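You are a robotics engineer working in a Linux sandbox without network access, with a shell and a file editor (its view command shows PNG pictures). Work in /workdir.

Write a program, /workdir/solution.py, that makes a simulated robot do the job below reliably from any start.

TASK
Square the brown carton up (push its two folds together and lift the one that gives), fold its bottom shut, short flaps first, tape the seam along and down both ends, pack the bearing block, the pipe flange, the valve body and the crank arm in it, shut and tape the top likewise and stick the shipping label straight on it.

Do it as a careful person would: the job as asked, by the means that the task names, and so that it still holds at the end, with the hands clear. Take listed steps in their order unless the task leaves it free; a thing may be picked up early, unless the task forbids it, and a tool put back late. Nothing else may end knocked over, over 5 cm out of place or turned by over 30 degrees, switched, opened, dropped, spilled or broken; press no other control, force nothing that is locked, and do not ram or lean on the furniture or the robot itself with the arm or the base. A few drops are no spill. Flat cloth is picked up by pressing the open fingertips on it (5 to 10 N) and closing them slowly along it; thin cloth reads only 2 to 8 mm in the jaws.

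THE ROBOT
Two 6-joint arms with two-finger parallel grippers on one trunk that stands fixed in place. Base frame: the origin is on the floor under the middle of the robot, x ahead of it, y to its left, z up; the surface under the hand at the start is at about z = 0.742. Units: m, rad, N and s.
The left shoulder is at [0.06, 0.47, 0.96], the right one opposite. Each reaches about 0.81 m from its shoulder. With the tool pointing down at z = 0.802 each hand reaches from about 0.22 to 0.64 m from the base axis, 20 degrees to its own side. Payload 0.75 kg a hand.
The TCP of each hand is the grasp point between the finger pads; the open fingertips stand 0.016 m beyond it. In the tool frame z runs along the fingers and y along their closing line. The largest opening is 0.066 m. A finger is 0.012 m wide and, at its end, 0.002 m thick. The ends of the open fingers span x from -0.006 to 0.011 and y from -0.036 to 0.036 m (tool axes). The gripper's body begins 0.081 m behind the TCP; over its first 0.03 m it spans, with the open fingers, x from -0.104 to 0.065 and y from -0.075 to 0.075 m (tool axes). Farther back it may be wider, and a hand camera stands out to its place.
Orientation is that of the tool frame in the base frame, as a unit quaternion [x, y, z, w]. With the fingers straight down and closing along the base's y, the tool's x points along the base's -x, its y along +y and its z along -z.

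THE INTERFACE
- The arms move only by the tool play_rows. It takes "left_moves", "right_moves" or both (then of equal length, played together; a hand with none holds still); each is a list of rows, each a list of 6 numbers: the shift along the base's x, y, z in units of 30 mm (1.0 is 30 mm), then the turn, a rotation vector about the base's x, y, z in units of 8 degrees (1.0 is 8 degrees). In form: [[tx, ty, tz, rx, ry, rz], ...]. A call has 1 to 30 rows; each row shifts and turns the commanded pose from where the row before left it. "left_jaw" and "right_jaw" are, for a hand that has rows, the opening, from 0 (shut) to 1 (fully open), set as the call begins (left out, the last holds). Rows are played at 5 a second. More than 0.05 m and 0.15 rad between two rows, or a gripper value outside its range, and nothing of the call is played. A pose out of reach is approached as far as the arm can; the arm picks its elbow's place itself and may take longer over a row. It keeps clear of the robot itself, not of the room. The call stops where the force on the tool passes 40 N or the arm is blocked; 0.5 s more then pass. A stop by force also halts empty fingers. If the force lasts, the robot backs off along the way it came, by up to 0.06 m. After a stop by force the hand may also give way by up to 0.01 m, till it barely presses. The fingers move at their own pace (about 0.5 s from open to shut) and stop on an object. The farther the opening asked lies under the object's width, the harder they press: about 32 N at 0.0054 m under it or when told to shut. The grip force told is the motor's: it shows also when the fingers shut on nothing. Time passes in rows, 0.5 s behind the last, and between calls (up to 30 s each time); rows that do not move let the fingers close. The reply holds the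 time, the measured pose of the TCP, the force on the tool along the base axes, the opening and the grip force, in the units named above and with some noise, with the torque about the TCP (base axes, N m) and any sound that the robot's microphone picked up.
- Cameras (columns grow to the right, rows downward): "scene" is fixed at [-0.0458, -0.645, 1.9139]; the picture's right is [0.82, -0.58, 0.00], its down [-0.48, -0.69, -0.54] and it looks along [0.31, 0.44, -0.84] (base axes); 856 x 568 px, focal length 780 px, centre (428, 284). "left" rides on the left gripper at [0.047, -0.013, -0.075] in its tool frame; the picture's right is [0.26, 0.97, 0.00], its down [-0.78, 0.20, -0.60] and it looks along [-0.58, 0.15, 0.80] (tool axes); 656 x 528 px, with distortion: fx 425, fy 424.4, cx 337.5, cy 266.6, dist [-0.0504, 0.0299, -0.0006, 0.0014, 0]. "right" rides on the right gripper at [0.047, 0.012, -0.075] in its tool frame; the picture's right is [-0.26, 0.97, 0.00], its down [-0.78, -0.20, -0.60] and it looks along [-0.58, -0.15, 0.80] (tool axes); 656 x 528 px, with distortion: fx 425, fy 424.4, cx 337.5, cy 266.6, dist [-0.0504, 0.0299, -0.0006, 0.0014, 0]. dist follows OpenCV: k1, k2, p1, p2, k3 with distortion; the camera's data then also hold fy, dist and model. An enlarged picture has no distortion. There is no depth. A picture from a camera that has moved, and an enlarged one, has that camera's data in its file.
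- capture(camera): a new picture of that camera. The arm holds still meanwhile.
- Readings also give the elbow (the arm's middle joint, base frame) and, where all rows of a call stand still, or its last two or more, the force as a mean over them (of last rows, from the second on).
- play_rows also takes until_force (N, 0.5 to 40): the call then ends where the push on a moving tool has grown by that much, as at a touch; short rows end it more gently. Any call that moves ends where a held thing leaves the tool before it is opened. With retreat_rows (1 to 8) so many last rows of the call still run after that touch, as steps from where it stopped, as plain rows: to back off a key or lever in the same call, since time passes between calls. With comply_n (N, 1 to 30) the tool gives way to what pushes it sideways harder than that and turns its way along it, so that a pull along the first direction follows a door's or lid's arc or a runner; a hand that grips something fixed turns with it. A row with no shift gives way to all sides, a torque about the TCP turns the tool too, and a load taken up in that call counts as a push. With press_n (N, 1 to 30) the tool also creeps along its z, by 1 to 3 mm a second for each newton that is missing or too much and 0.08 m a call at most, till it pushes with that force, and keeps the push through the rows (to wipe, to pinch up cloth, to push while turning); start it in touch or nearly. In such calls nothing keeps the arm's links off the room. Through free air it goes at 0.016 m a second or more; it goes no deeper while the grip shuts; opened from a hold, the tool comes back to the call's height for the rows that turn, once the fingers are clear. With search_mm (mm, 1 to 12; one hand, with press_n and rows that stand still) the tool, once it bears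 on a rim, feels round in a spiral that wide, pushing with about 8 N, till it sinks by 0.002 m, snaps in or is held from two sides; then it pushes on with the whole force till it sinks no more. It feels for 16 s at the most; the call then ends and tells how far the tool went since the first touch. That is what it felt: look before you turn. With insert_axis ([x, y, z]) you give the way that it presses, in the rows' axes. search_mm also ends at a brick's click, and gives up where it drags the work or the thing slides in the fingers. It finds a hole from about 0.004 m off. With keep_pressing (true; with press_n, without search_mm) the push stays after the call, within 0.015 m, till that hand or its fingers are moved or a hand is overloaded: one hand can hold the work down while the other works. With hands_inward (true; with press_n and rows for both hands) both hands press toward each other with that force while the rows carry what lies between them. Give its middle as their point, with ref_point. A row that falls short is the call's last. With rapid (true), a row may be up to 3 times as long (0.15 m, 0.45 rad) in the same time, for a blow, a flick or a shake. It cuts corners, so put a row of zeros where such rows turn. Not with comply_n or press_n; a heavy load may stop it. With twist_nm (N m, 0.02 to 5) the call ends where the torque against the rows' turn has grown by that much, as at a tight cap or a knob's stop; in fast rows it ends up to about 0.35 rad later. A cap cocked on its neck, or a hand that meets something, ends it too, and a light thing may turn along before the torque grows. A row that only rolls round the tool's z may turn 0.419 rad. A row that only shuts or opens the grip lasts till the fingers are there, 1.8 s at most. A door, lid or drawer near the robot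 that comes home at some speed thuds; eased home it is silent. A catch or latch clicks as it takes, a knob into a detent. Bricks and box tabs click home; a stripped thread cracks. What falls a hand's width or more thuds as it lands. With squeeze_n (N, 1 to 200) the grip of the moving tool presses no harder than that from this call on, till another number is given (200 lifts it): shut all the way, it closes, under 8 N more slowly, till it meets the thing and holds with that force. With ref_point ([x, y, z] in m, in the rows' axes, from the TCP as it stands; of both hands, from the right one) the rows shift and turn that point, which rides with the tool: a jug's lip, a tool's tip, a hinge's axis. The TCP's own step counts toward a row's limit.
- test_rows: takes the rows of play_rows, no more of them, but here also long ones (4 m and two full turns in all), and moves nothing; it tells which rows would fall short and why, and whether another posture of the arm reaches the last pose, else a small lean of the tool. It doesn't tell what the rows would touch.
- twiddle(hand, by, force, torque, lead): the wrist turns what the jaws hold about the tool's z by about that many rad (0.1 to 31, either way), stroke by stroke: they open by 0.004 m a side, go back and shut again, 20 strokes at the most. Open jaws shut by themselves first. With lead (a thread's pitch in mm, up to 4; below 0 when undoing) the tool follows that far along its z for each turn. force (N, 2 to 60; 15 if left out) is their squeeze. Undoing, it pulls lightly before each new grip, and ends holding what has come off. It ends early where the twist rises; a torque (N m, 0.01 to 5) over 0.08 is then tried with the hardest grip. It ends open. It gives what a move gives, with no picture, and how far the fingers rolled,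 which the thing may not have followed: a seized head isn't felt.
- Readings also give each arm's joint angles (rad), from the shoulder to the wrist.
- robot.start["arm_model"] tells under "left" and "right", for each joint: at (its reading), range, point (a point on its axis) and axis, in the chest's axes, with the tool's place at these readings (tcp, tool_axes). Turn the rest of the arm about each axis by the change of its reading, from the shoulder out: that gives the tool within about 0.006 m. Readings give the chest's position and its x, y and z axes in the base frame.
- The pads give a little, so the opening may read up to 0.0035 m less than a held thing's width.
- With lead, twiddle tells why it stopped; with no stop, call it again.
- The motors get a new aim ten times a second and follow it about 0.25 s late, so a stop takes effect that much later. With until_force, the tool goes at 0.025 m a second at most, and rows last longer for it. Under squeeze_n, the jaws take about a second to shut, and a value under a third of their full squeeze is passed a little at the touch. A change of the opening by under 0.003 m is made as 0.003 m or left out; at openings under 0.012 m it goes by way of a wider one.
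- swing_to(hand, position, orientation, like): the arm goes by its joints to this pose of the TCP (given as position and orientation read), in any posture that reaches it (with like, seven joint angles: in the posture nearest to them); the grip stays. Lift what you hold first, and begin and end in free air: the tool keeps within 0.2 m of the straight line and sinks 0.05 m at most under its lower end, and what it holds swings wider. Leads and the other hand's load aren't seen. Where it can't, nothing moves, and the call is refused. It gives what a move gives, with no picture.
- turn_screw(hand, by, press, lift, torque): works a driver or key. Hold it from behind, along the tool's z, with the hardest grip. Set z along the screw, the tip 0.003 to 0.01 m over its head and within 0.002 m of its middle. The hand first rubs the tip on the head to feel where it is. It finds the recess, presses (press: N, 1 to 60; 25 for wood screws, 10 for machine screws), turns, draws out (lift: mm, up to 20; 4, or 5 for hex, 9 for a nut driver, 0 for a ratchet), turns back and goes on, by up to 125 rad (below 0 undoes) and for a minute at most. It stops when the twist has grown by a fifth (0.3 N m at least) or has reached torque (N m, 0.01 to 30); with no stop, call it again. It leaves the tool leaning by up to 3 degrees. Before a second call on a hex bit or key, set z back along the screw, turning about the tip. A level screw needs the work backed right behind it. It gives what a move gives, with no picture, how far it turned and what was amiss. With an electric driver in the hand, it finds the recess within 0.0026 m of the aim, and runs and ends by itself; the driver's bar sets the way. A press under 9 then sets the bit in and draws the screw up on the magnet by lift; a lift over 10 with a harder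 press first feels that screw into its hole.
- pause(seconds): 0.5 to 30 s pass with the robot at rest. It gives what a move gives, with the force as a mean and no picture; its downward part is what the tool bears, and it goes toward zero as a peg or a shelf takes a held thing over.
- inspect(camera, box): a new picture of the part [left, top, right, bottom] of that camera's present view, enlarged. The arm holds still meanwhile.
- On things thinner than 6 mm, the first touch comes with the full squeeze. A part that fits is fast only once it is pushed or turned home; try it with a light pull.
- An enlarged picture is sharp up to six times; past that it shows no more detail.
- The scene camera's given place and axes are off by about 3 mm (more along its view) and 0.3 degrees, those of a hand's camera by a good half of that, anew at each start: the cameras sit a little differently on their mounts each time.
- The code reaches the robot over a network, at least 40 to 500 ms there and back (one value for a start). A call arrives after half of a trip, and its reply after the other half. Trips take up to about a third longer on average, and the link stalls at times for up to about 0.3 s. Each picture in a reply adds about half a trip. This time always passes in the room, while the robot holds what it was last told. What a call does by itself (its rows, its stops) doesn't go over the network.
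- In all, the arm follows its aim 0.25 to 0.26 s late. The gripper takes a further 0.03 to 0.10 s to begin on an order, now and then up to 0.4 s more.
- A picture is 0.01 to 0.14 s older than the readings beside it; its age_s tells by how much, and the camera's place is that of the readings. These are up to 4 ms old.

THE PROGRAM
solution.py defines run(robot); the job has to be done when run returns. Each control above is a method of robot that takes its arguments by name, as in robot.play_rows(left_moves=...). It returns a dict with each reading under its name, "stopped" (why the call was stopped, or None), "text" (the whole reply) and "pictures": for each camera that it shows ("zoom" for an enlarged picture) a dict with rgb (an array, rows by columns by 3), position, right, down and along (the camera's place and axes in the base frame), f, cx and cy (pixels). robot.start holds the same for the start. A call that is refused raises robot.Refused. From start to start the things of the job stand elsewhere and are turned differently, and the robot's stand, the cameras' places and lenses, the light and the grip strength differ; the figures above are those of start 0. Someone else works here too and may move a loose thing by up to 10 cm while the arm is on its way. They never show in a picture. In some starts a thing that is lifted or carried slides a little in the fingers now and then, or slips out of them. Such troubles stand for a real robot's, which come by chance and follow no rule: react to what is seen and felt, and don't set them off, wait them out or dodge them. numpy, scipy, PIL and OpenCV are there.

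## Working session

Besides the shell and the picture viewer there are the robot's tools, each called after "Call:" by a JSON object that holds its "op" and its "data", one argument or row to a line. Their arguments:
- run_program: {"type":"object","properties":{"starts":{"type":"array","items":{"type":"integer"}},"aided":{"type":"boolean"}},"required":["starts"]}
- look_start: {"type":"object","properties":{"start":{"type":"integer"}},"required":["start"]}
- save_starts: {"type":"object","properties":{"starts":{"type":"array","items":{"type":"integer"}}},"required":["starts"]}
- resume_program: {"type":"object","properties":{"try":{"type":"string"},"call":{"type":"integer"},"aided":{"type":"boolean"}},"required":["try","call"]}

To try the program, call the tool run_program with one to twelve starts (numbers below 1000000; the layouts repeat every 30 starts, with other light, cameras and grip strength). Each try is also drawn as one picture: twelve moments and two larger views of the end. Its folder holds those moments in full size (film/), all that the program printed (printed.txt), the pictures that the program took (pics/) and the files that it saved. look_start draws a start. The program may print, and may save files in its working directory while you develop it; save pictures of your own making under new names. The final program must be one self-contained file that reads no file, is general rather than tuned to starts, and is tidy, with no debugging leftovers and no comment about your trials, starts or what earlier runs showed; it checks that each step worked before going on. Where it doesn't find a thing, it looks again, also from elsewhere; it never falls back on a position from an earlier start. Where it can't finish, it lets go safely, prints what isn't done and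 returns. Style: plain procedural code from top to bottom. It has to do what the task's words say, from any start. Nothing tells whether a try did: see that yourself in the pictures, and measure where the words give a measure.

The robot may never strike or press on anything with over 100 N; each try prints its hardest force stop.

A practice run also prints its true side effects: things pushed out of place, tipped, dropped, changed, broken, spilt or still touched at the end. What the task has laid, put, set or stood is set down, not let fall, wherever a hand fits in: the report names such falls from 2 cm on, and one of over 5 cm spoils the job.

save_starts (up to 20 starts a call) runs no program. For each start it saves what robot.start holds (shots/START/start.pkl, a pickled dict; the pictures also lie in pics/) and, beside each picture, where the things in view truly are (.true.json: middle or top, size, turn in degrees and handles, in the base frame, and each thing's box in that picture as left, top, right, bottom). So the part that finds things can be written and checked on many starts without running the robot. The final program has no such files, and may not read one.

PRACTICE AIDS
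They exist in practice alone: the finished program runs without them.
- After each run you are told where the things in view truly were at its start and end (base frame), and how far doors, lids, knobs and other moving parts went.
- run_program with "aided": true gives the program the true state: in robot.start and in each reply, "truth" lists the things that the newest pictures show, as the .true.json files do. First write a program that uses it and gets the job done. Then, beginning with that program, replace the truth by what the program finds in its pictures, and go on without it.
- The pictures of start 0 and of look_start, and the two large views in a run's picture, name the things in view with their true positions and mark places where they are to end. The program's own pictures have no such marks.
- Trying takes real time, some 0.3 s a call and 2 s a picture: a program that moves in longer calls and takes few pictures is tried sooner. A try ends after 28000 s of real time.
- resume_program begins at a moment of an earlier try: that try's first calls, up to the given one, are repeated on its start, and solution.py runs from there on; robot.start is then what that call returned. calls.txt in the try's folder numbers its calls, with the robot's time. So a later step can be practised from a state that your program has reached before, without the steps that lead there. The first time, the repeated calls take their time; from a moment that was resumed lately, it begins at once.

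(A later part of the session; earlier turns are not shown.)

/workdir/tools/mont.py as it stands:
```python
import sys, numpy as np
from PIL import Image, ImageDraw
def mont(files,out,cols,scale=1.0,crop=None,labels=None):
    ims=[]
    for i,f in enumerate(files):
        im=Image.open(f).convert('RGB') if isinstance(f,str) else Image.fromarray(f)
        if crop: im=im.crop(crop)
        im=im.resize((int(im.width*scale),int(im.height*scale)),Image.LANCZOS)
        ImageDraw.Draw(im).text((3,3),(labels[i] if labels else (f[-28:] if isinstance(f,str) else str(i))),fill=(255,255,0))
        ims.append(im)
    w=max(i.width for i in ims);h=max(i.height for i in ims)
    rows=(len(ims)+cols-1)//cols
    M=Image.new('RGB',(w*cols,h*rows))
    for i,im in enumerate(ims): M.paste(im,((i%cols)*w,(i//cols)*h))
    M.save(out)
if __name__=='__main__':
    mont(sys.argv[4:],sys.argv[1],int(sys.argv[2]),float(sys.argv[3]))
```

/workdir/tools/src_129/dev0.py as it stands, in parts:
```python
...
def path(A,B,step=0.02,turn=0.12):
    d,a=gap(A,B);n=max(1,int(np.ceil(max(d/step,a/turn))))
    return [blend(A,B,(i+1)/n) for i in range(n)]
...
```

View /tmp/inside.png

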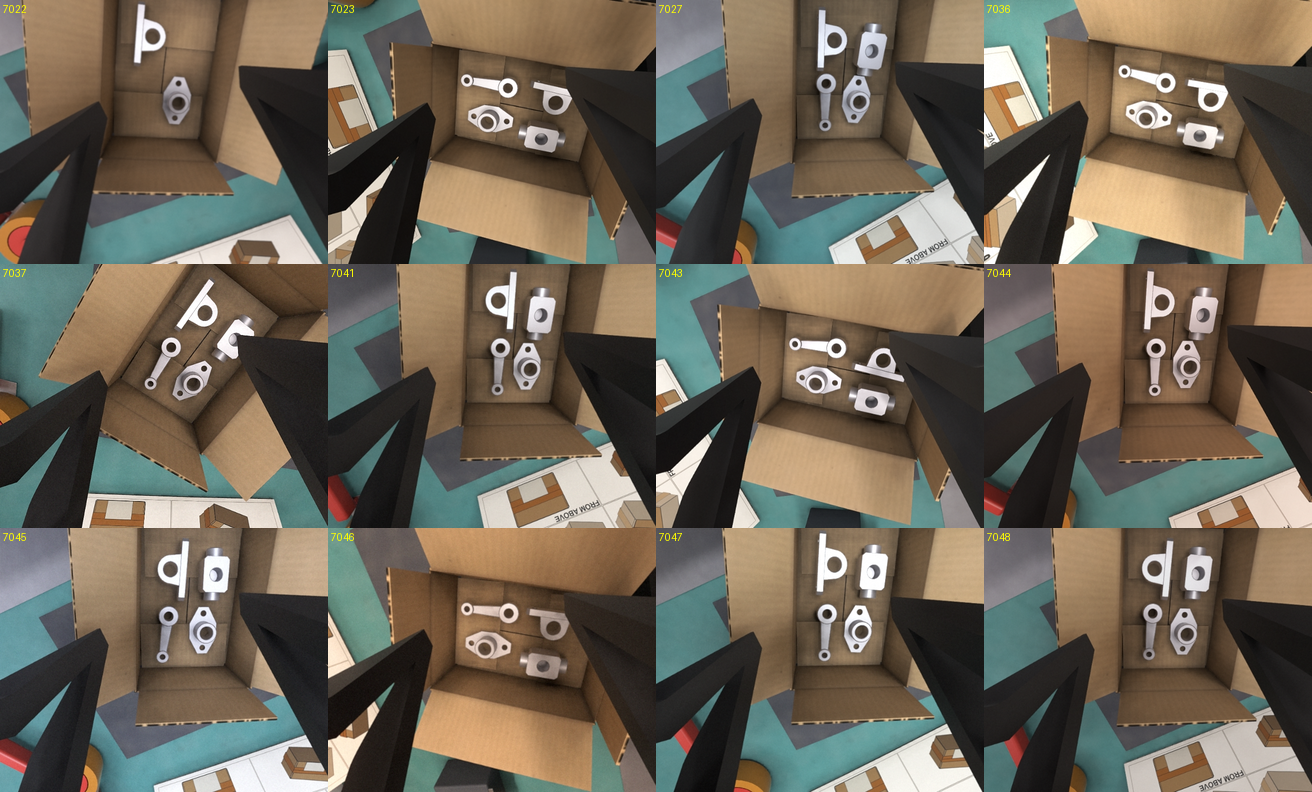

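View /tmp/label.png

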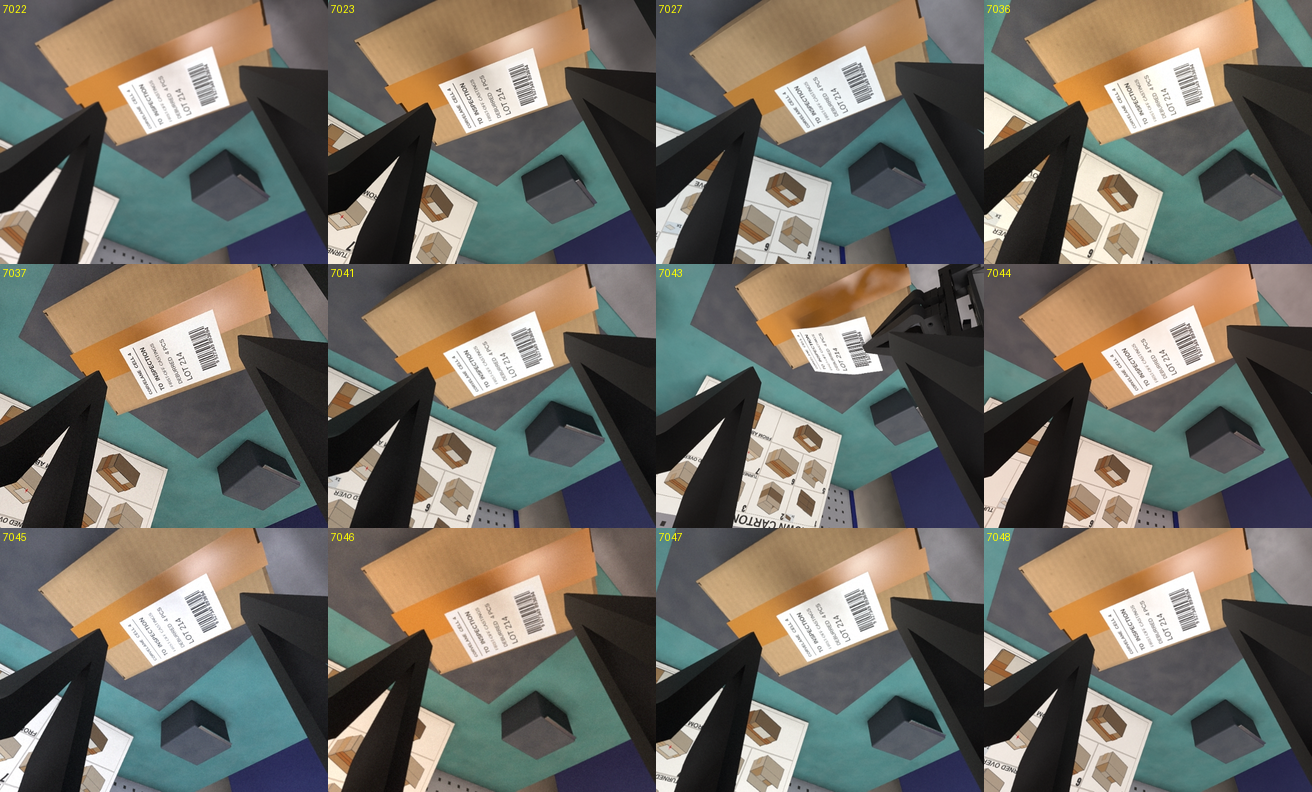

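View /tmp/bottom.png

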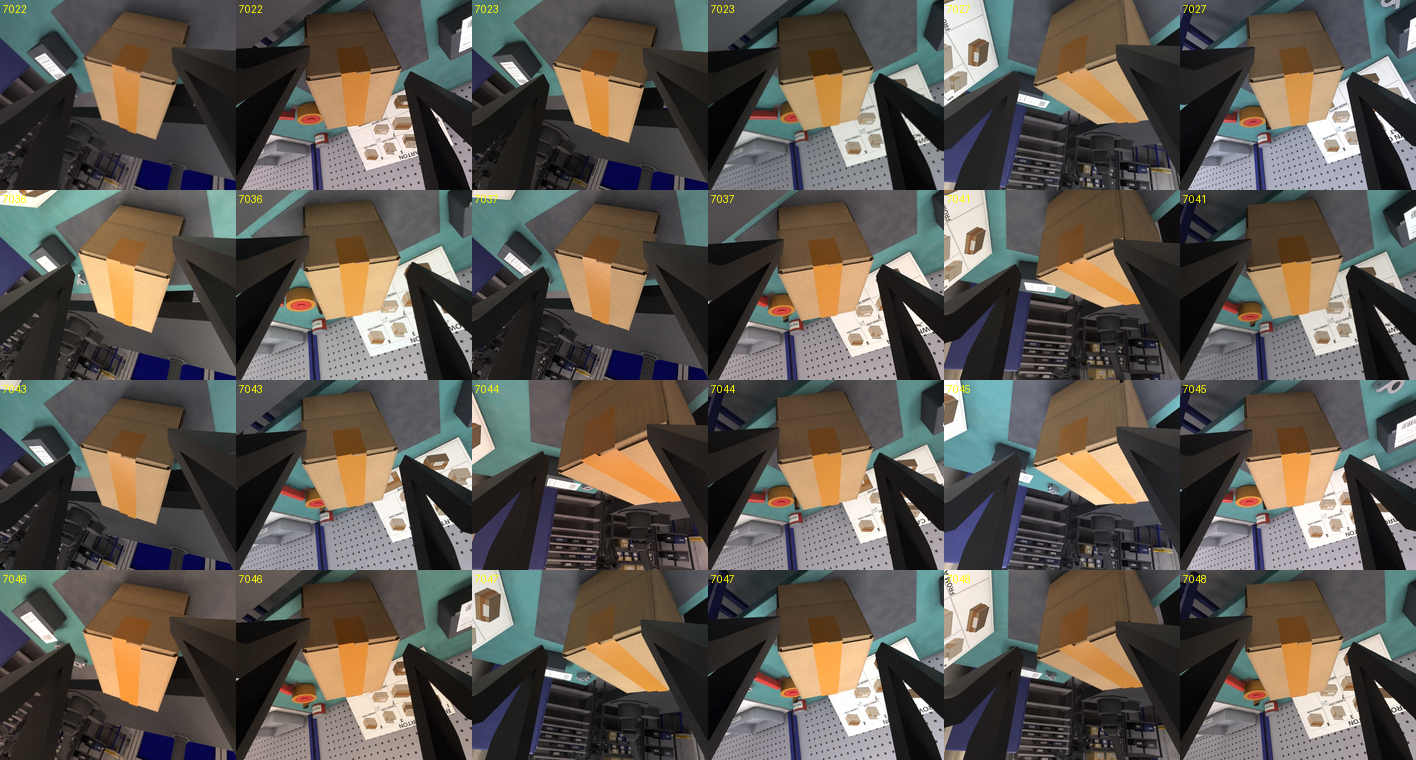

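View /tmp/top.png

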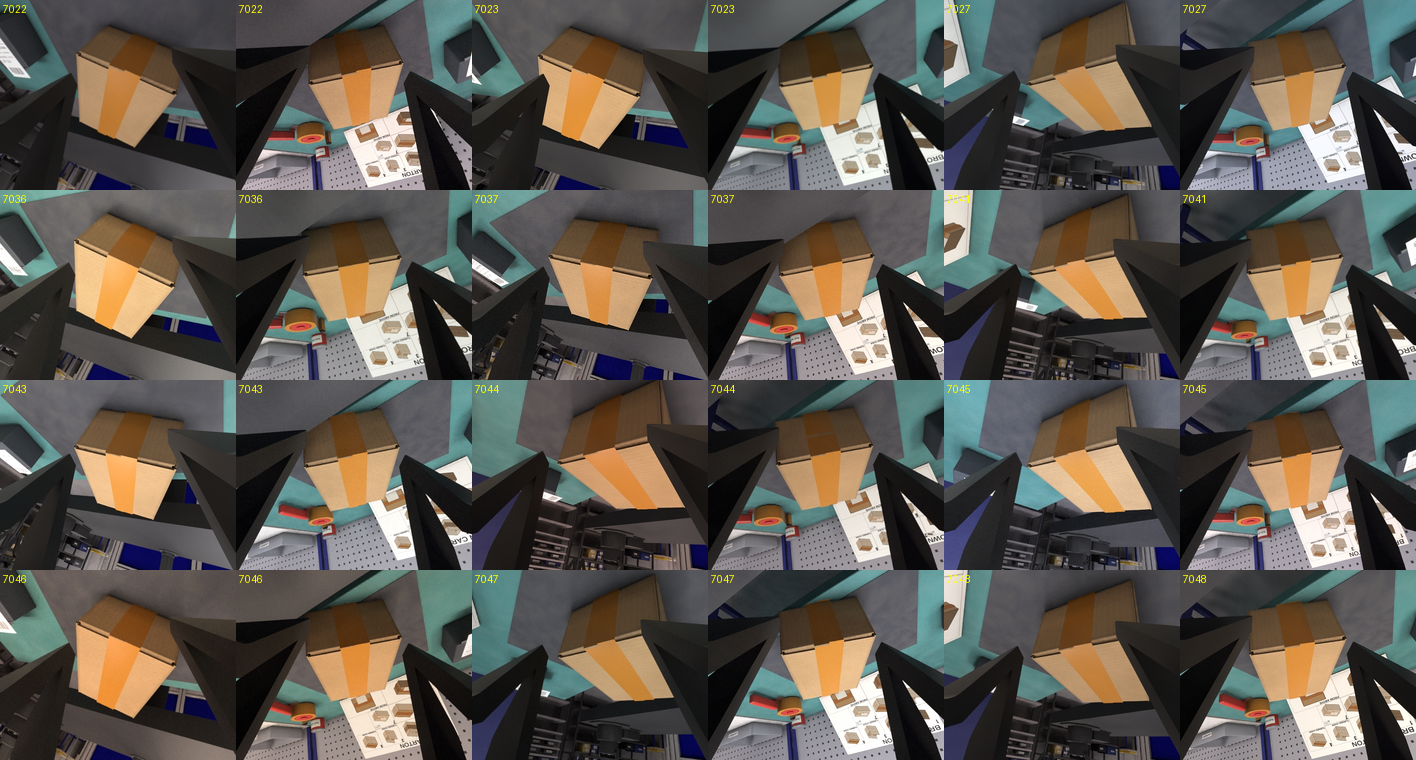

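```bash
cd /workdir && ls runs/129_start7022 && ls runs/129_start7022/pics | grep png | awk -F_ '$1>=520 && $1<=800' | tr '\n' ' '; echo; cat runs/129_start7022/printed.txt; echo ----; cat runs/129_start7043/printed.txt; tail -12 runs/129_start7043/calls.txt | cut -c1-400
```

```text
calls.txt
film
film.png
pics
printed.txt
solution.py
532_left.png 533_right.png 534_zoom.png 537_right.png 542_left.png 546_left.png 566_left.png 567_right.png 568_zoom.png 571_left.png 576_right.png 582_right.png 613_left.png 614_right.png 615_zoom.png 618_left.png 619_right.png 620_zoom.png 623_right.png 626_right.png 629_right.png 633_right.png 636_right.png 639_right.png 643_right.png 646_right.png 649_right.png 652_right.png 655_right.png 658_right.png 671_right.png 676_right.png 688_left.png 689_right.png 690_zoom.png 693_right.png 696_right.png 699_right.png 704_right.png 716_right.png 728_right.png 733_right.png 755_left.png 756_right.png 757_zoom.png 760_right.png 763_right.png 766_right.png 771_right.png 783_right.png 787_right.png 
the crank arm isn't in the jaws
the arms were stopped in row 1 (right hand): the force on the tool passed its limit at 40 N (the readings are from after the stop); the commanded pose is now the measured one
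the arms were stopped in row 1 (left hand): the force on the tool passed its limit at 40 N (the readings are from after the stop); the commanded pose is now the measured one
the arms were stopped in row 1 (left hand): the force on the tool passed its limit at 40 N (the readings are from after the stop); the commanded pose is now the measured one
the arms were stopped in row 1 (left hand): the force on the tool passed its limit at 42 N (the readings are from after the stop); the commanded pose is now the measured one
the arms were stopped in row 1 (left hand): the force on the tool passed its limit at 40 N (the readings are from after the stop); the commanded pose is now the measured one
the arms were stopped in row 1 (left hand): the force on the tool passed its limit at 40 N (the readings are from after the stop); the commanded pose is now the measured one
the arms were stopped in row 1 (left hand): the force on the tool passed its limit at 41 N (the readings are from after the stop); the commanded pose is now the measured one
The carton is packed, taped and labelled.
----
Giving up, since the controller broke the call off; the robot may have moved. Not done: sticking the label on.
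763 1322.0 s play_rows
764 1327.5 s play_rows
765 1328.7 s play_rows
766 1330.7 s play_rows
767 1332.2 s play_rows
768 1334.4 s play_rows
769 1337.0 s play_rows
770 1342.6 s play_rows
771 1344.4 s play_rows
772 1345.6 s swing_to
773 1346.6 s swing_to
774 1350.6 s play_rows
```

```bash
cd /workdir && python3 - <<'E'
import glob,os
for n in ('7022','7044'):
    fs=sorted(glob.glob('runs/129_start%s/pics/*.png'%n),key=lambda f:int(os.path.basename(f).split('_')[0]))
    print(n,[os.path.basename(f)[:-4] for f in fs if int(os.path.basename(f).split('_')[0])>740])
E
cat runs/129_start7044/printed.txt
```

```text
7022 ['755_left', '756_right', '757_zoom', '760_right', '763_right', '766_right', '771_right', '783_right', '787_right', '813_left', '814_right', '815_zoom', '818_right', '821_right', '835_left', '836_right', '837_zoom', '840_left', '841_right', '842_zoom', '845_left', '846_right', '847_zoom', '860_left', '861_right', '862_zoom', '865_left', '866_right', '867_zoom', '870_left', '871_right', '872_zoom', '886_left', '887_right', '888_zoom', '891_left', '892_right', '893_zoom', '896_left', '897_right', '898_zoom', '929_left', '930_right', '931_zoom', '945_left', '946_right', '947_zoom', '963_left', '964_right', '965_zoom', '980_left', '981_right', '982_zoom', '997_left', '998_right', '999_zoom', '1016_left', '1017_right', '1018_zoom', '1045_right', '1046_zoom', '1049_right', '1054_right', '1064_right', '1067_right', '1078_right', '1118_right', '1125_right', '1137_right', '1146_right', '1149_left', '1150_right', '1151_zoom', '1155_right', '1158_left', '1162_left', '1172_right', '1173_zoom', '1180_right', '1255_left', '1256_right', '1257_zoom', '1260_right']
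7044 ['770_right', '781_right', '792_right', '804_right', '816_right', '827_right', '844_right', '854_right', '857_left', '858_right', '859_zoom', '862_right', '865_left', '871_right', '872_zoom', '875_right', '880_right', '899_right', '902_left', '903_right', '904_zoom', '907_right', '910_left', '917_right', '918_zoom', '921_right', '925_right', '935_right', '938_right', '952_right', '962_right', '1000_right', '1011_right', '1026_right', '1036_right', '1045_right', '1048_left', '1049_right', '1050_zoom', '1053_right', '1056_left', '1059_left', '1071_right', '1072_zoom', '1076_right', '1152_left', '1153_right', '1154_zoom', '1157_right']
the tape doesn't come off the roll
the arms were stopped in row 8 (right hand): the held thing left the tool; the commanded pose is now the measured one
the tape gun has slipped out of the hand
The carton is packed, taped and labelled.
```

```bash
cd /workdir && python3 tools/mont.py /tmp/m.png 2 1.0 runs/129_start7022/pics/818_right.png runs/129_start7022/pics/821_right.png runs/129_start7044/pics/1053_right.png runs/129_start7044/pics/1056_left.png
```

```text
(no output)
```

View /tmp/m.png

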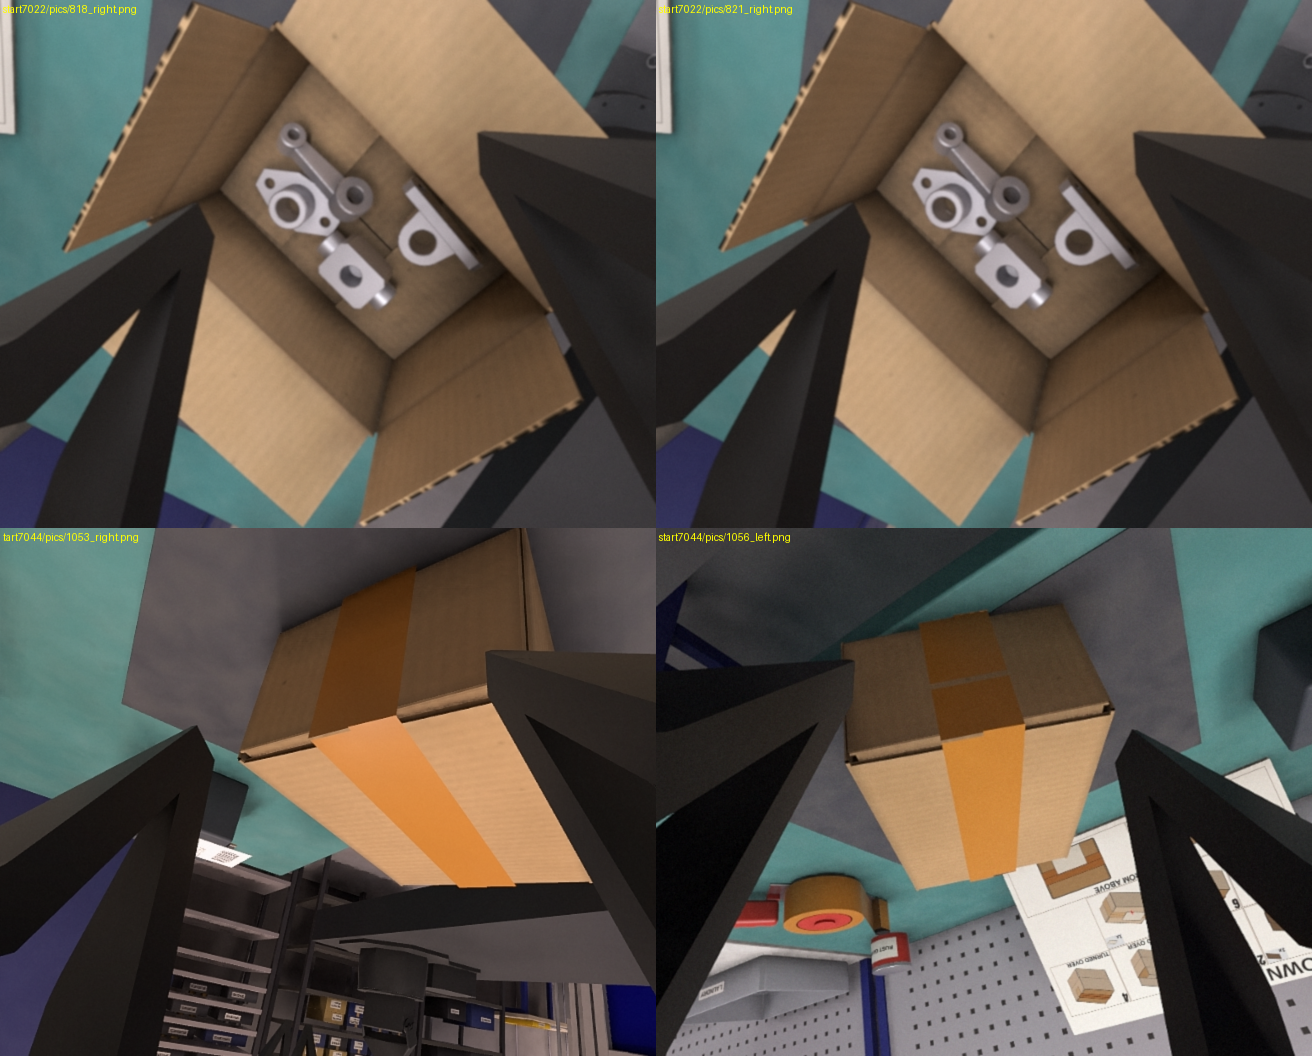

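```bash
cd /workdir; echo ...; cat src/seam.py
```

```text
...
from gun import *

# ---------------------------------------------------------------- looking at the tape


def seam_points(box, along, across):
    """Points on the tape's way: along the top from its middle, and on down the end walls."""
    u, v = np.meshgrid(along, across, indexing="ij")
    return at(seam_frame(box), np.stack([np.clip(u, -END, END) - v * np.tan(box["fold"] - np.pi / 2), v, np.minimum(END - abs(u), 0.0)], -1))


def end_view(S, box, end):
    """A picture of the far (-1) or the near (1) end wall and of the top beside it."""
    hand, frame = HANDS[end < 0], seam_frame(box)
    target = at(frame, (end * END, 0, -0.015))
    things = np.concatenate([obstacles(S, *S["packed"]), box_solids(box), ROBOT_BODY])
    viewing = remembering(lambda x: viewing_pose(hand, target, x[3], leaning(*x[:3])))

    def facing(x):
        sight = unit(at(viewing(x), HAND_CAMERA) - target) @ frame[:3, :3]
        return [(end * sight[0] - 0.3) / 0.3, (sight[2] - 0.3) / 0.25, (0.34 - x[3]) / 0.06]

    starts = [vec(25 * DEG, towards * DEG, closing * DEG, 0.25) for towards in range(0, 360, 45) for closing in range(0, 360, 45)]
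    x = climb(starts, (0.1, 0.2, 0.2, 0.02), facing, lambda x: ease(hand, [viewing(x)])[0] / 0.4, lambda x: room_for(viewing(x), things, JAW) / 0.04, rounds=150)
    note("end view", end, x[:3] / DEG, x[3], facing(x))
    travel(S, **{hand: viewing(x), other_hand(hand): parked(other_hand(hand))}, floor=frame[2, 3] + 0.06, jaws={hand: JAW})
    rest(S)
    return look(S, hand)


def tape_shown(box, views):
    """For each two centimetres of the tape's way: 1 where a view shows tape, 0 where the views show bare board, else nan."""
    along = np.concatenate([-END - vec(0.052, 0.032, 0.012), np.linspace(-0.104, 0.104, 12), END + vec(0.012, 0.032, 0.052)])
    points = seam_points(box, (along[:, None] + vec(-0.004, 0, 0.004)).ravel(), vec(-0.05, -0.043, -0.036, -0.012, -0.007, 0.007, 0.012, 0.036, 0.043, 0.05))
    normals = np.where(abs(along[:, None]) > END, np.sign(along[:, None]) * EX, EZ) @ seam_frame(box)[:3, :3].T
    contrast = np.full(len(along), np.nan)
    for view in views:
        uv, sight = project(view, points), view["T"][:3, 3] - points[1::3, 4]
        clear = sample(cv2.copyMakeBorder(view["hidden"].astype(np.float32), 2, 2, 2, 2, cv2.BORDER_CONSTANT, value=1), uv + 2).reshape(len(along), -1).max(1) < 0.5
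        clear &= np.sum(sight * normals, 1) > 0.2 * np.linalg.norm(sight, axis=1)
        tint = sample(view["red"] - view["blue"], uv).reshape(len(along), 3, -1)
        one, band, other = (np.median(part, (1, 2)) for part in np.split(tint, (3, 7), axis=2))
        contrast = np.fmax(contrast, np.where(clear, band - np.maximum(one, other), np.nan))
    note("tape", np.round(contrast, 2))
    return np.where(np.isnan(contrast), np.nan, contrast > 0.18)
```

```bash
cd /workdir && cat src/gun.py
```

```text
from parts import *

# ---------------------------------------------------------------- the tape gun

# The gun's frame lies in the middle of its outline: x from the handle to the roller, z out of the hub.
ROLLER, GUN_NOSE = vec(0.1415, -0.050, 0.0), vec(0.150, -0.045, -0.029)
GUN_PINCH, GUN_MIDDLE = vec(-0.046, -0.018, -0.018), vec(0.025, -0.005, -0.003)
GUN_WEIGHT, ROLLER_RADIUS, HANDLE_WIDTH, DROOP = 3.0, 0.012, 0.023, 39 * DEG
# How high the hand has to pass over the carton for the hanging gun to clear it.
GUN_HEADROOM = 0.235
# What the hand's camera sees of the held gun: the end of the handle and the rim of the roll.
GUN_LINES = {
    "handle": np.vstack([chain([*((x, -28.3) for x in range(-65, -29, 6)), *arc(-28.8, -23.5, 4.8, -90, -45)], 11.9, False),
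                         chain([*arc(-28.8, -23.5, 4.8, -30, 0), *((-24, y) for y in range(-22, -13, 2)),
                                *arc(-28.8, -12.5, 4.8, 0, 90), *((x, -7.7) for x in range(-35, -67, -6))], 14.9, False)]),
    "roll": np.vstack([chain([(-4.3, 44.5)] * 7, np.linspace(0, -22.9, 7), False),
                       chain([arc(35.6, 8.6, 53.7, a, a)[0] for a in range(138, 172, 3)], -22.9, False)])}
GRIP_SPREAD = vec(0.003, 0.001, 0.0018, 0.015, 0.075, 0.025)


def gun_grip(droop):
    """The tool in the gun's frame, once the gun has swung down about the fingertips by this much."""
    return tip_pose(GUN_PINCH, ry(-droop) @ axes(-EZ, -EY))


def droop_of(grip):
    return np.arctan2(grip[0, 2], -grip[2, 2])


def lying_gun(S):
    return shifted(S["things"]["tape gun"], -GUN_NOSE[2] * EZ)


def within_wrist(G, about, more=0.0):
    """The lying gun, turned about one of its points as far as the wrist's roll needs, and more."""
    roll = arm_solutions("right", G @ gun_grip(0))[0][5]
    return G @ turned(np.eye(4), EZ * np.sign(roll) * (max(0.0, abs(roll) - 161 * DEG) + more), about)


def raised_gun(G, pitch):
    """The gun with its handle raised and its nose on the bench, drawn back to where the arm reaches it well."""
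    gun = turned(np.eye(4), EY * pitch, GUN_NOSE)
    return G @ shifted(gun, EX * (GUN_PINCH - at(gun, GUN_PINCH) - max(0.0, G[0, 3] - 0.47) * pitch ** 2 / 1.2))


def slopes(image, blur):
    """The direction in which an image rises, at full length where it rises clearly."""
    slope = np.dstack(np.gradient(cv2.GaussianBlur(image, (0, 0), blur))[::-1]) * blur
    return (slope / np.hypot(np.linalg.norm(slope, axis=2), 0.14)[..., None]).astype(np.float32)


def fit_grip(S, guess):
    """The tool in the gun's frame as the hand's camera shows it, or None where the gun isn't in the jaws."""
    if not 0.016 < width(S, "right") < 0.032:
        return None
    view, random = look(S, "right"), np.random.default_rng(0)
    images, camera = {"handle": view["red"] + view["blue"], "roll": -view["blue"]}, inv(tool(S, "right")) @ view["T"]

    def agreement(X, rising):
        turns = Rotation.from_rotvec(X[:, 3:]).as_matrix() @ guess[:3, :3]
        scores = []
        for name, lines in GUN_LINES.items():
            uv = project(view, (lines.reshape(-1, 3) - at(guess, TIP) - X[:, None, :3]) @ turns + TIP, camera)
            middle, along = (uv[:, ::2] + uv[:, 1::2]) / 2, uv[:, 1::2] - uv[:, ::2]
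            across = np.sum(sample(rising[name], middle) * along[..., ::-1] * (1, -1), 2) / np.linalg.norm(along, axis=2)
            scores.append(np.where(middle.min(2) > 5, across, 0.45))
        return np.hstack(scores)

    X = random.normal(size=(3000, 6)) * GRIP_SPREAD * 1.5
    for blur in (9, 5, 2.2):
        rising = {name: slopes(image, blur) for name, image in images.items()}
        for _ in range(4):
            best = X[np.argsort(0.3 * np.sum((X / GRIP_SPREAD) ** 2, 1) - agreement(X, rising).sum(1))[:60]]
            a, b, c = best[random.integers(60, size=(3, 900))]
            X = np.vstack([best, a + 0.6 * (b - c)])
    grip, score = turned(shifted(guess, X[0, :3]), X[0, 3:], at(guess, TIP) + X[0, :3]), agreement(X[:1], rising).mean()
    note("grip", X[0, :3] * 1000, X[0, 3:] / DEG, droop_of(grip) / DEG, score)
    show_fit([view], [(name, at(tool(S, "right") @ inv(grip), lines)) for name, lines in GUN_LINES.items()])
    return grip if score > 0.35 else guess


def carry_gun(S, grip):
    S["grip"], S["point"]["right"], S["load"]["right"] = grip, at(inv(grip), ROLLER), (at(inv(grip), GUN_MIDDLE), GUN_WEIGHT)


def let_go_of_gun(S):
    S["grip"], S["point"]["right"], S["load"]["right"], S["push"]["right"] = None, TIP, (TIP, 0.0), np.zeros(3)
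    set_jaw(S, "right", 0.05, squeeze_n=200)
    go(S, "right", eased("right", shifted(S["aim"]["right"], 0.10 * EZ)), step=0.02)


def take_gun(S):
    """Pinch the handle lightly and raise it, so that the gun swings in the jaws; then grip hard, stand it up and lift it."""
    for _ in range(4):
        before = S["things"]["tape gun"]
        S["gun's place"] = find_thing(S, "tape gun", 0.34) @ inv(before) @ S["gun's place"]
        G = lying_gun(S)
        T = within_wrist(G, GUN_PINCH) @ gun_grip(0)
        travel(S, right=shifted(T, 0.07 * EZ), jaws={"right": 0.055}, floor=0.85)
        go(S, "right", shifted(T, 0.035 * EZ), step=0.015)
        settle(S, "right")
        if seen_below(S, "tape gun") is not None:
            go(S, "right", T, step=0.012)
            settle(S, "right", tries=2)
            set_jaw(S, "right", 0.0, 7, squeeze_n=20)
        if holds(S, "right", HANDLE_WIDTH):
            poses = [raised_gun(within_wrist(G, GUN_PINCH, s * 12 * DEG), s * 62 * DEG) @ gun_grip(min(s * 62 * DEG, DROOP))
                     for s in np.linspace(0, 1, 10)[1:]]
            note("raise", ease("right", poses)[0])
            S["grip"], S["load"]["right"] = gun_grip(DROOP), (TIP, 0.7 * GUN_WEIGHT)
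            go(S, "right", poses[:5], step=0.012)
            set_jaw(S, "right", 0.0, 2, squeeze_n=200)
            go(S, "right", poses[5:], step=0.015)
            peek(S, "stood")
            carry_gun(S, S["grip"])
            go(S, "right", shifted(poses[-1], 0.05 * EZ), step=0.015)
            if holds(S, "right", HANDLE_WIDTH):
                return
        touched = width(S, "right") < 0.045
        let_go_of_gun(S)
        if touched:
            find_thing(S, "tape gun", 0.34)
    raise Trouble("the tape gun doesn't stay in the hand")


def lay_gun_down(S):
    """The nose comes down first; then the handle, which swings back in the jaws."""
    G, S["push"]["right"] = within_wrist(lying_gun(S), GUN_PINCH), np.zeros(3)
    travel(S, right=eased("right", shifted(raised_gun(G, 62 * DEG) @ S["grip"], 0.09 * EZ)), floor=seam_frame(S["box"])[2, 3] + GUN_HEADROOM)
    grip = check_grip(S)
    poses = [raised_gun(G, s * 55 * DEG) @ turned(grip, EY * droop_of(grip) * max(0.0, 1 - s / 0.7), at(grip, TIP)) for s in np.linspace(1, 0, 8)]
    note("lay", ease("right", poses)[0])
    go(S, "right", shifted(poses[0], 0.03 * EZ), step=0.02)
    settle(S, "right", within=0.004)
    peek(S, "nose")
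    go(S, "right", poses[0], step=0.01)
    S["load"]["right"] = (TIP, 0.5 * GUN_WEIGHT)
    go(S, "right", poses[1:-1], step=0.012)
    S["load"]["right"] = (TIP, 0.0)
    go(S, "right", [poses[-1]] * 3, step=0.008)
    note("laid", lag(S, "right") * 1000)
    peek(S, "laid")
    let_go_of_gun(S)


def straighten_gun(S):
    """Where the gun has come to lie askew, slide it back to its place by its handle."""
    for _ in range(2):
        frame, goal = find_thing(S, "tape gun", 0.34), S["gun's place"]
        note("gun off", gap(frame, goal)[0], gap(frame, goal)[1] / DEG)
        if np.all(np.less(gap(frame, goal), (0.03, 21 * DEG))):
            return
        grips = [tip_pose(GUN_PINCH - GUN_NOSE[2] * EZ, ry(-lean * DEG) @ axes(-EZ, EY)) for lean in (0, 15, 30)]
        grip = best_of(grips, lambda grip: ease("right", [frame @ grip, goal @ grip])[0] / 0.5)[0]
        travel(S, right=shifted(frame @ grip, 0.07 * EZ), jaws={"right": 0.055}, floor=0.85)
        go(S, "right", shifted(frame @ grip, 0.035 * EZ), step=0.015)
        settle(S, "right")
        go(S, "right", frame @ grip, step=0.012)
        set_jaw(S, "right", 0.0, 5)
        go(S, "right", [goal @ grip] * 3, step=0.008, turn=0.06)
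        let_go_of_gun(S)


# ---------------------------------------------------------------- taping

END, OFF_FACE, ROLL_STEP = LENGTH / 2 + BOARD, 0.012, 0.009
# For each face: the way and strength of the push, the roller's first and last place in the seam's frame, the gun's lean
# at these, how often the roll rasps on the way, which it does once for each two centimetres of tape, and how far the gun gives.
FAR_WALL = {"into": EX, "press": 3.1,
            "first": vec(-END - ROLLER_RADIUS, 0, -0.0465), "last": vec(-END - ROLLER_RADIUS, 0, -0.008),
            "leans": (0, -3), "rasps": 3, "give": 0.016}
TOP = {"into": -EZ, "press": 4.3,
       "first": vec(0.006 - END, 0, ROLLER_RADIUS), "last": vec(END - 0.009, 0, ROLLER_RADIUS),
       "leans": (-3, -9), "rasps": 12, "give": 0.005}
NEAR_WALL = {"into": -EX, "press": 2.95,
             "first": vec(END + ROLLER_RADIUS, 0, -0.011), "last": vec(END + ROLLER_RADIUS, 0, -0.060),
             "leans": (-77, -69), "rasps": 3, "give": 0.005}


def seam_frame(box):
    """Frame on the middle of the shut carton's top, with x along the seam towards the robot."""
    return pose((*box["place"][:2], middle_frame(box)[2, 3] + HALF_LONG + BOARD / 2), rz(box["place"][2] + np.pi / 2))


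def heard(S, sound):
    return any(sound in line for line in S["reply"]["text"].split("\n") if line.startswith("heard"))


def roller_at(S, tape):
    """Where the roller is by the joints: along the seam, beside it and over the top."""
    return at(inv(tape["frame"]), at(tool(S, "right"), S["point"]["right"]))


def taping_pose(S, tape, place, lean):
    """The tool with the roller at a place in the seam's frame and the handle trailing by the lean."""
    R = np.column_stack([-EZ, -EX, EY]) @ rz(-lean * DEG)
    return tape["frame"] @ pose(place + tape["aside"] * EY - R @ ROLLER, R) @ S["grip"]


def check_grip(S):
    rest(S)
    grip = fit_grip(S, S["grip"])
    if grip is None:
        let_go_of_gun(S)
        raise Trouble("the tape gun has slipped out of the hand")
    carry_gun(S, grip)
    return grip


def roll_to(S, tape, places, lean, push=np.zeros(3), step=0.007):
    """Take the roller through places with a push, both in the seam's frame."""
    S["push"]["right"] = tape["frame"][:3, :3] @ push
    go(S, "right", [taping_pose(S, tape, place, a) for place, a in zip(np.atleast_2d(places), np.resize(lean, 9))], step=step, turn=9 * step)
    note("r %d %d %d L%d P %.1f %.1f lag %.0f %.0f %.0f" % (*(np.atleast_2d(places)[-1] + tape["aside"] * EY) * 1000, np.ravel(lean)[-1], *push[::2], *(np.atleast_2d(places)[-1] + tape["aside"] * EY - roller_at(S, tape)) * 1000), true_side(S), *[l[7:22] for l in S["reply"]["text"].split("\n") if l.startswith("heard")])


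def spot_on(face, way, off=0.0):
    """The roller's place and the gun's lean some way along a face."""
    share = way / np.linalg.norm(face["last"] - face["first"])
    place = face["first"] + share * (face["last"] - face["first"]) - off * face["into"]
    return place, face["leans"][0] + share * (face["leans"][1] - face["leans"][0])


def bear_on(S, tape, face, drag=0.0):
    """Bring the roller to its place on the face. The aim follows what the gun gives, so that the push stays as asked.

    Returns how far the roller trails."""
    (place, lean), ahead = spot_on(face, tape["way"], -tape["depth"]), unit(face["last"] - face["first"])
    roll_to(S, tape, place + tape["trim"] * EY, lean, tape["press"] * face["into"] + drag * ahead)
    behind = place + tape["aside"] * EY - roller_at(S, tape)
    tape["depth"] = np.clip(tape["depth"] - 0.9 * behind @ face["into"], -0.008, face["give"] + 0.016)
    tape["trim"] = np.clip(tape["trim"] + 0.5 * behind[1], -0.012, 0.012)
    return behind @ ahead


def set_roller(S, tape, face, press):
    """From free air, bring the roller to bear on a face, harder and harder till the roll rasps. Returns the sounds heard."""
    sounds = set()
    check_grip(S)
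    roll_to(S, tape, *spot_on(face, tape["way"], OFF_FACE))
    settle(S, "right")
    roll_to(S, tape, *spot_on(face, tape["way"]), 0.4 * press * face["into"])
    tape.update(trim=0.0, depth=face["give"], press=press)
    for more in (0.0, 0.0, 0.25, 0.25 * (tape["rasps"] == 0), 0.25 * (tape["rasps"] == 0)):
        sounds |= {sound for sound in ("rip", "snap") if heard(S, sound)}
        if "rip" in sounds:
            break
        tape["press"] += more
        bear_on(S, tape, face)
    return sounds | {sound for sound in ("rip", "snap") if heard(S, sound)}


def roll_on(S, tape, face, until):
    """Roll while the tape comes off, and return whether it did all the way.

    At the foot of a wall it may snap on the other seam's tape."""
    drag = 0.6 * (face is not TOP)
    while tape["way"] < until and tape["rasps"] < face["rasps"]:
        tape["way"] = min(tape["way"] + ROLL_STEP, until)
        behind = bear_on(S, tape, face, drag)
        drag = np.clip(drag + 90 * behind, -1.0, 4.0)
        if heard(S, "snap") and face is FAR_WALL and tape["rasps"] == 1 and tape["way"] < 0.02:
            tape["laid"] = tape["way"] - behind - 0.005
            continue
        if heard(S, "snap") and heard(S, "rip") and face is NEAR_WALL and tape["way"] > 0.04:
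            return True
        if heard(S, "snap") or tape["way"] - behind - tape["laid"] > 0.033 and not heard(S, "rip"):
            return False
        if heard(S, "rip"):
            tape["laid"], tape["rasps"] = tape["way"] - behind, tape["rasps"] + 1
    return tape["rasps"] == face["rasps"] or until - tape["laid"] < (0.024 if face is TOP else 0.012)


def tape_face(S, tape, face, share=1.0):
    """Roll the tape on over a face, or on from where it stopped.

    Where the roll falls silent, go back and try again, also to one side. On a wall two rasps may run into one,
    so a single missing one is tried for only once."""
    bearing = tape["face"] is face
    if not bearing:
        tape.update(face=face, way=0.0, laid=0.0, rasps=0)
    for aside, more in ((0, 0), (0, 0.2), (-0.011, 0.2), (0.011, 0.2), (-0.022, 0.4), (0.022, 0.4)):
        if more or not bearing:
            tape["aside"] = aside
            sounds = set_roller(S, tape, face, face["press"] + more)
            if tape["rasps"] == 0 and "rip" in sounds:
                tape["rasps"] = 1
            elif sounds:
                tape["rasps"] = max(tape["rasps"] - 1, 1)
        if tape["rasps"] > 0 and roll_on(S, tape, face, share * np.linalg.norm(face["last"] - face["first"])):
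            return
        if more and face is not TOP and tape["rasps"] == face["rasps"] - 1:
            return
        back = tape["laid"] + 0.003
        roll_to(S, tape, *zip(spot_on(face, tape["way"], OFF_FACE), spot_on(face, back, OFF_FACE)))
        tape["way"] = back
    if face is not NEAR_WALL or tape["rasps"] == 0:
        raise Trouble("the tape doesn't come off the roll")


def round_edge(S, tape, after):
    """In free air from the end of one face to the start of the next."""
    (start, lean), (goal, next_lean) = spot_on(tape["face"], tape["way"], OFF_FACE), spot_on(after, 0.0, OFF_FACE)
    roll_to(S, tape, *spot_on(tape["face"], tape["way"], 0.002))
    roll_to(S, tape, [start, start + 0.85 * after["into"] * ((goal - start) @ after["into"]), goal], [lean, next_lean, next_lean], step=0.012)


def hold_beside_seam(S, frame):
    """The left hand gets out of the gun's way and holds the carton down by its left flap."""
    poses = [frame @ tip_pose(vec(-0.02, -0.056, 0), axes(vec(-np.sin(tilt) * np.sin(skew), np.sin(tilt) * np.cos(skew), -np.cos(tilt)), sense * EX))
             for tilt in (35 * DEG, 45 * DEG) for skew in (0, 20 * DEG) for sense in (1, -1)]
    T = best_of(poses, lambda T: ease("left", [T])[0] / 0.7)[0]
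    lift_off(S, "left")
    go(S, "left", [shifted(S["aim"]["left"], frame[:3, :3] @ away) for away in ((0.02, 0, 0.016), (0.03, -0.11, 0.016))], step=0.015)
    travel(S, left=shifted(T, frame[:3, :3] @ (0, -0.04, 0.03)), floor=frame[2, 3] + 0.03, jaws={"left": JAW})
    peek(S, "left off")
    go(S, "left", shifted(T, 0.012 * EZ))
    settle(S, "left")
    S["push"]["left"] = -14 * EZ
    go(S, "left", T, step=0.003)
    peek(S, "left on")


def cut_tape(S, tape):
    """Tipping the gun on the near wall brings its blade to the tape."""
    place = spot_on(NEAR_WALL, np.clip(tape["way"], 0.037, 0.045))[0]
    check_grip(S)
    for lean in (-62, -52, -46, -41, -36, -31):
        roll_to(S, tape, place - tape["depth"] * EX, lean, -2.3 * EX - 1.0 * EZ)
        if heard(S, "snap") and not heard(S, "rip"):
            break
    roll_to(S, tape, place + 0.035 * EX, lean)


def lay_tape(S, box):
    """Up the far wall, along the seam and down the near wall."""
    tape = {"frame": seam_frame(box), "face": None, "aside": 0.0}
    start = FAR_WALL["first"] - 0.022 * EX
    travel(S, right=taping_pose(S, tape, vec(start[0], 0.08, 0.035), 0), floor=tape["frame"][2, 3] + GUN_HEADROOM)
    check_grip(S)
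    roll_to(S, tape, [start * vec(1, 0, 0), start], 0, step=0.015)
    tape_face(S, tape, FAR_WALL)
    peek(S, "far")
    round_edge(S, tape, TOP)
    tape_face(S, tape, TOP, 0.55)
    peek(S, "middle")
    hold_beside_seam(S, tape["frame"])
    tape_face(S, tape, TOP)
    round_edge(S, tape, NEAR_WALL)
    peek(S, "edge")
    tape_face(S, tape, NEAR_WALL)
    peek(S, "near")
    cut_tape(S, tape)
    roll_to(S, tape, vec(0.15, 0.03, 0.05), -30, step=0.015)
    withdraw(S, "left")
    peek(S, "off")
```

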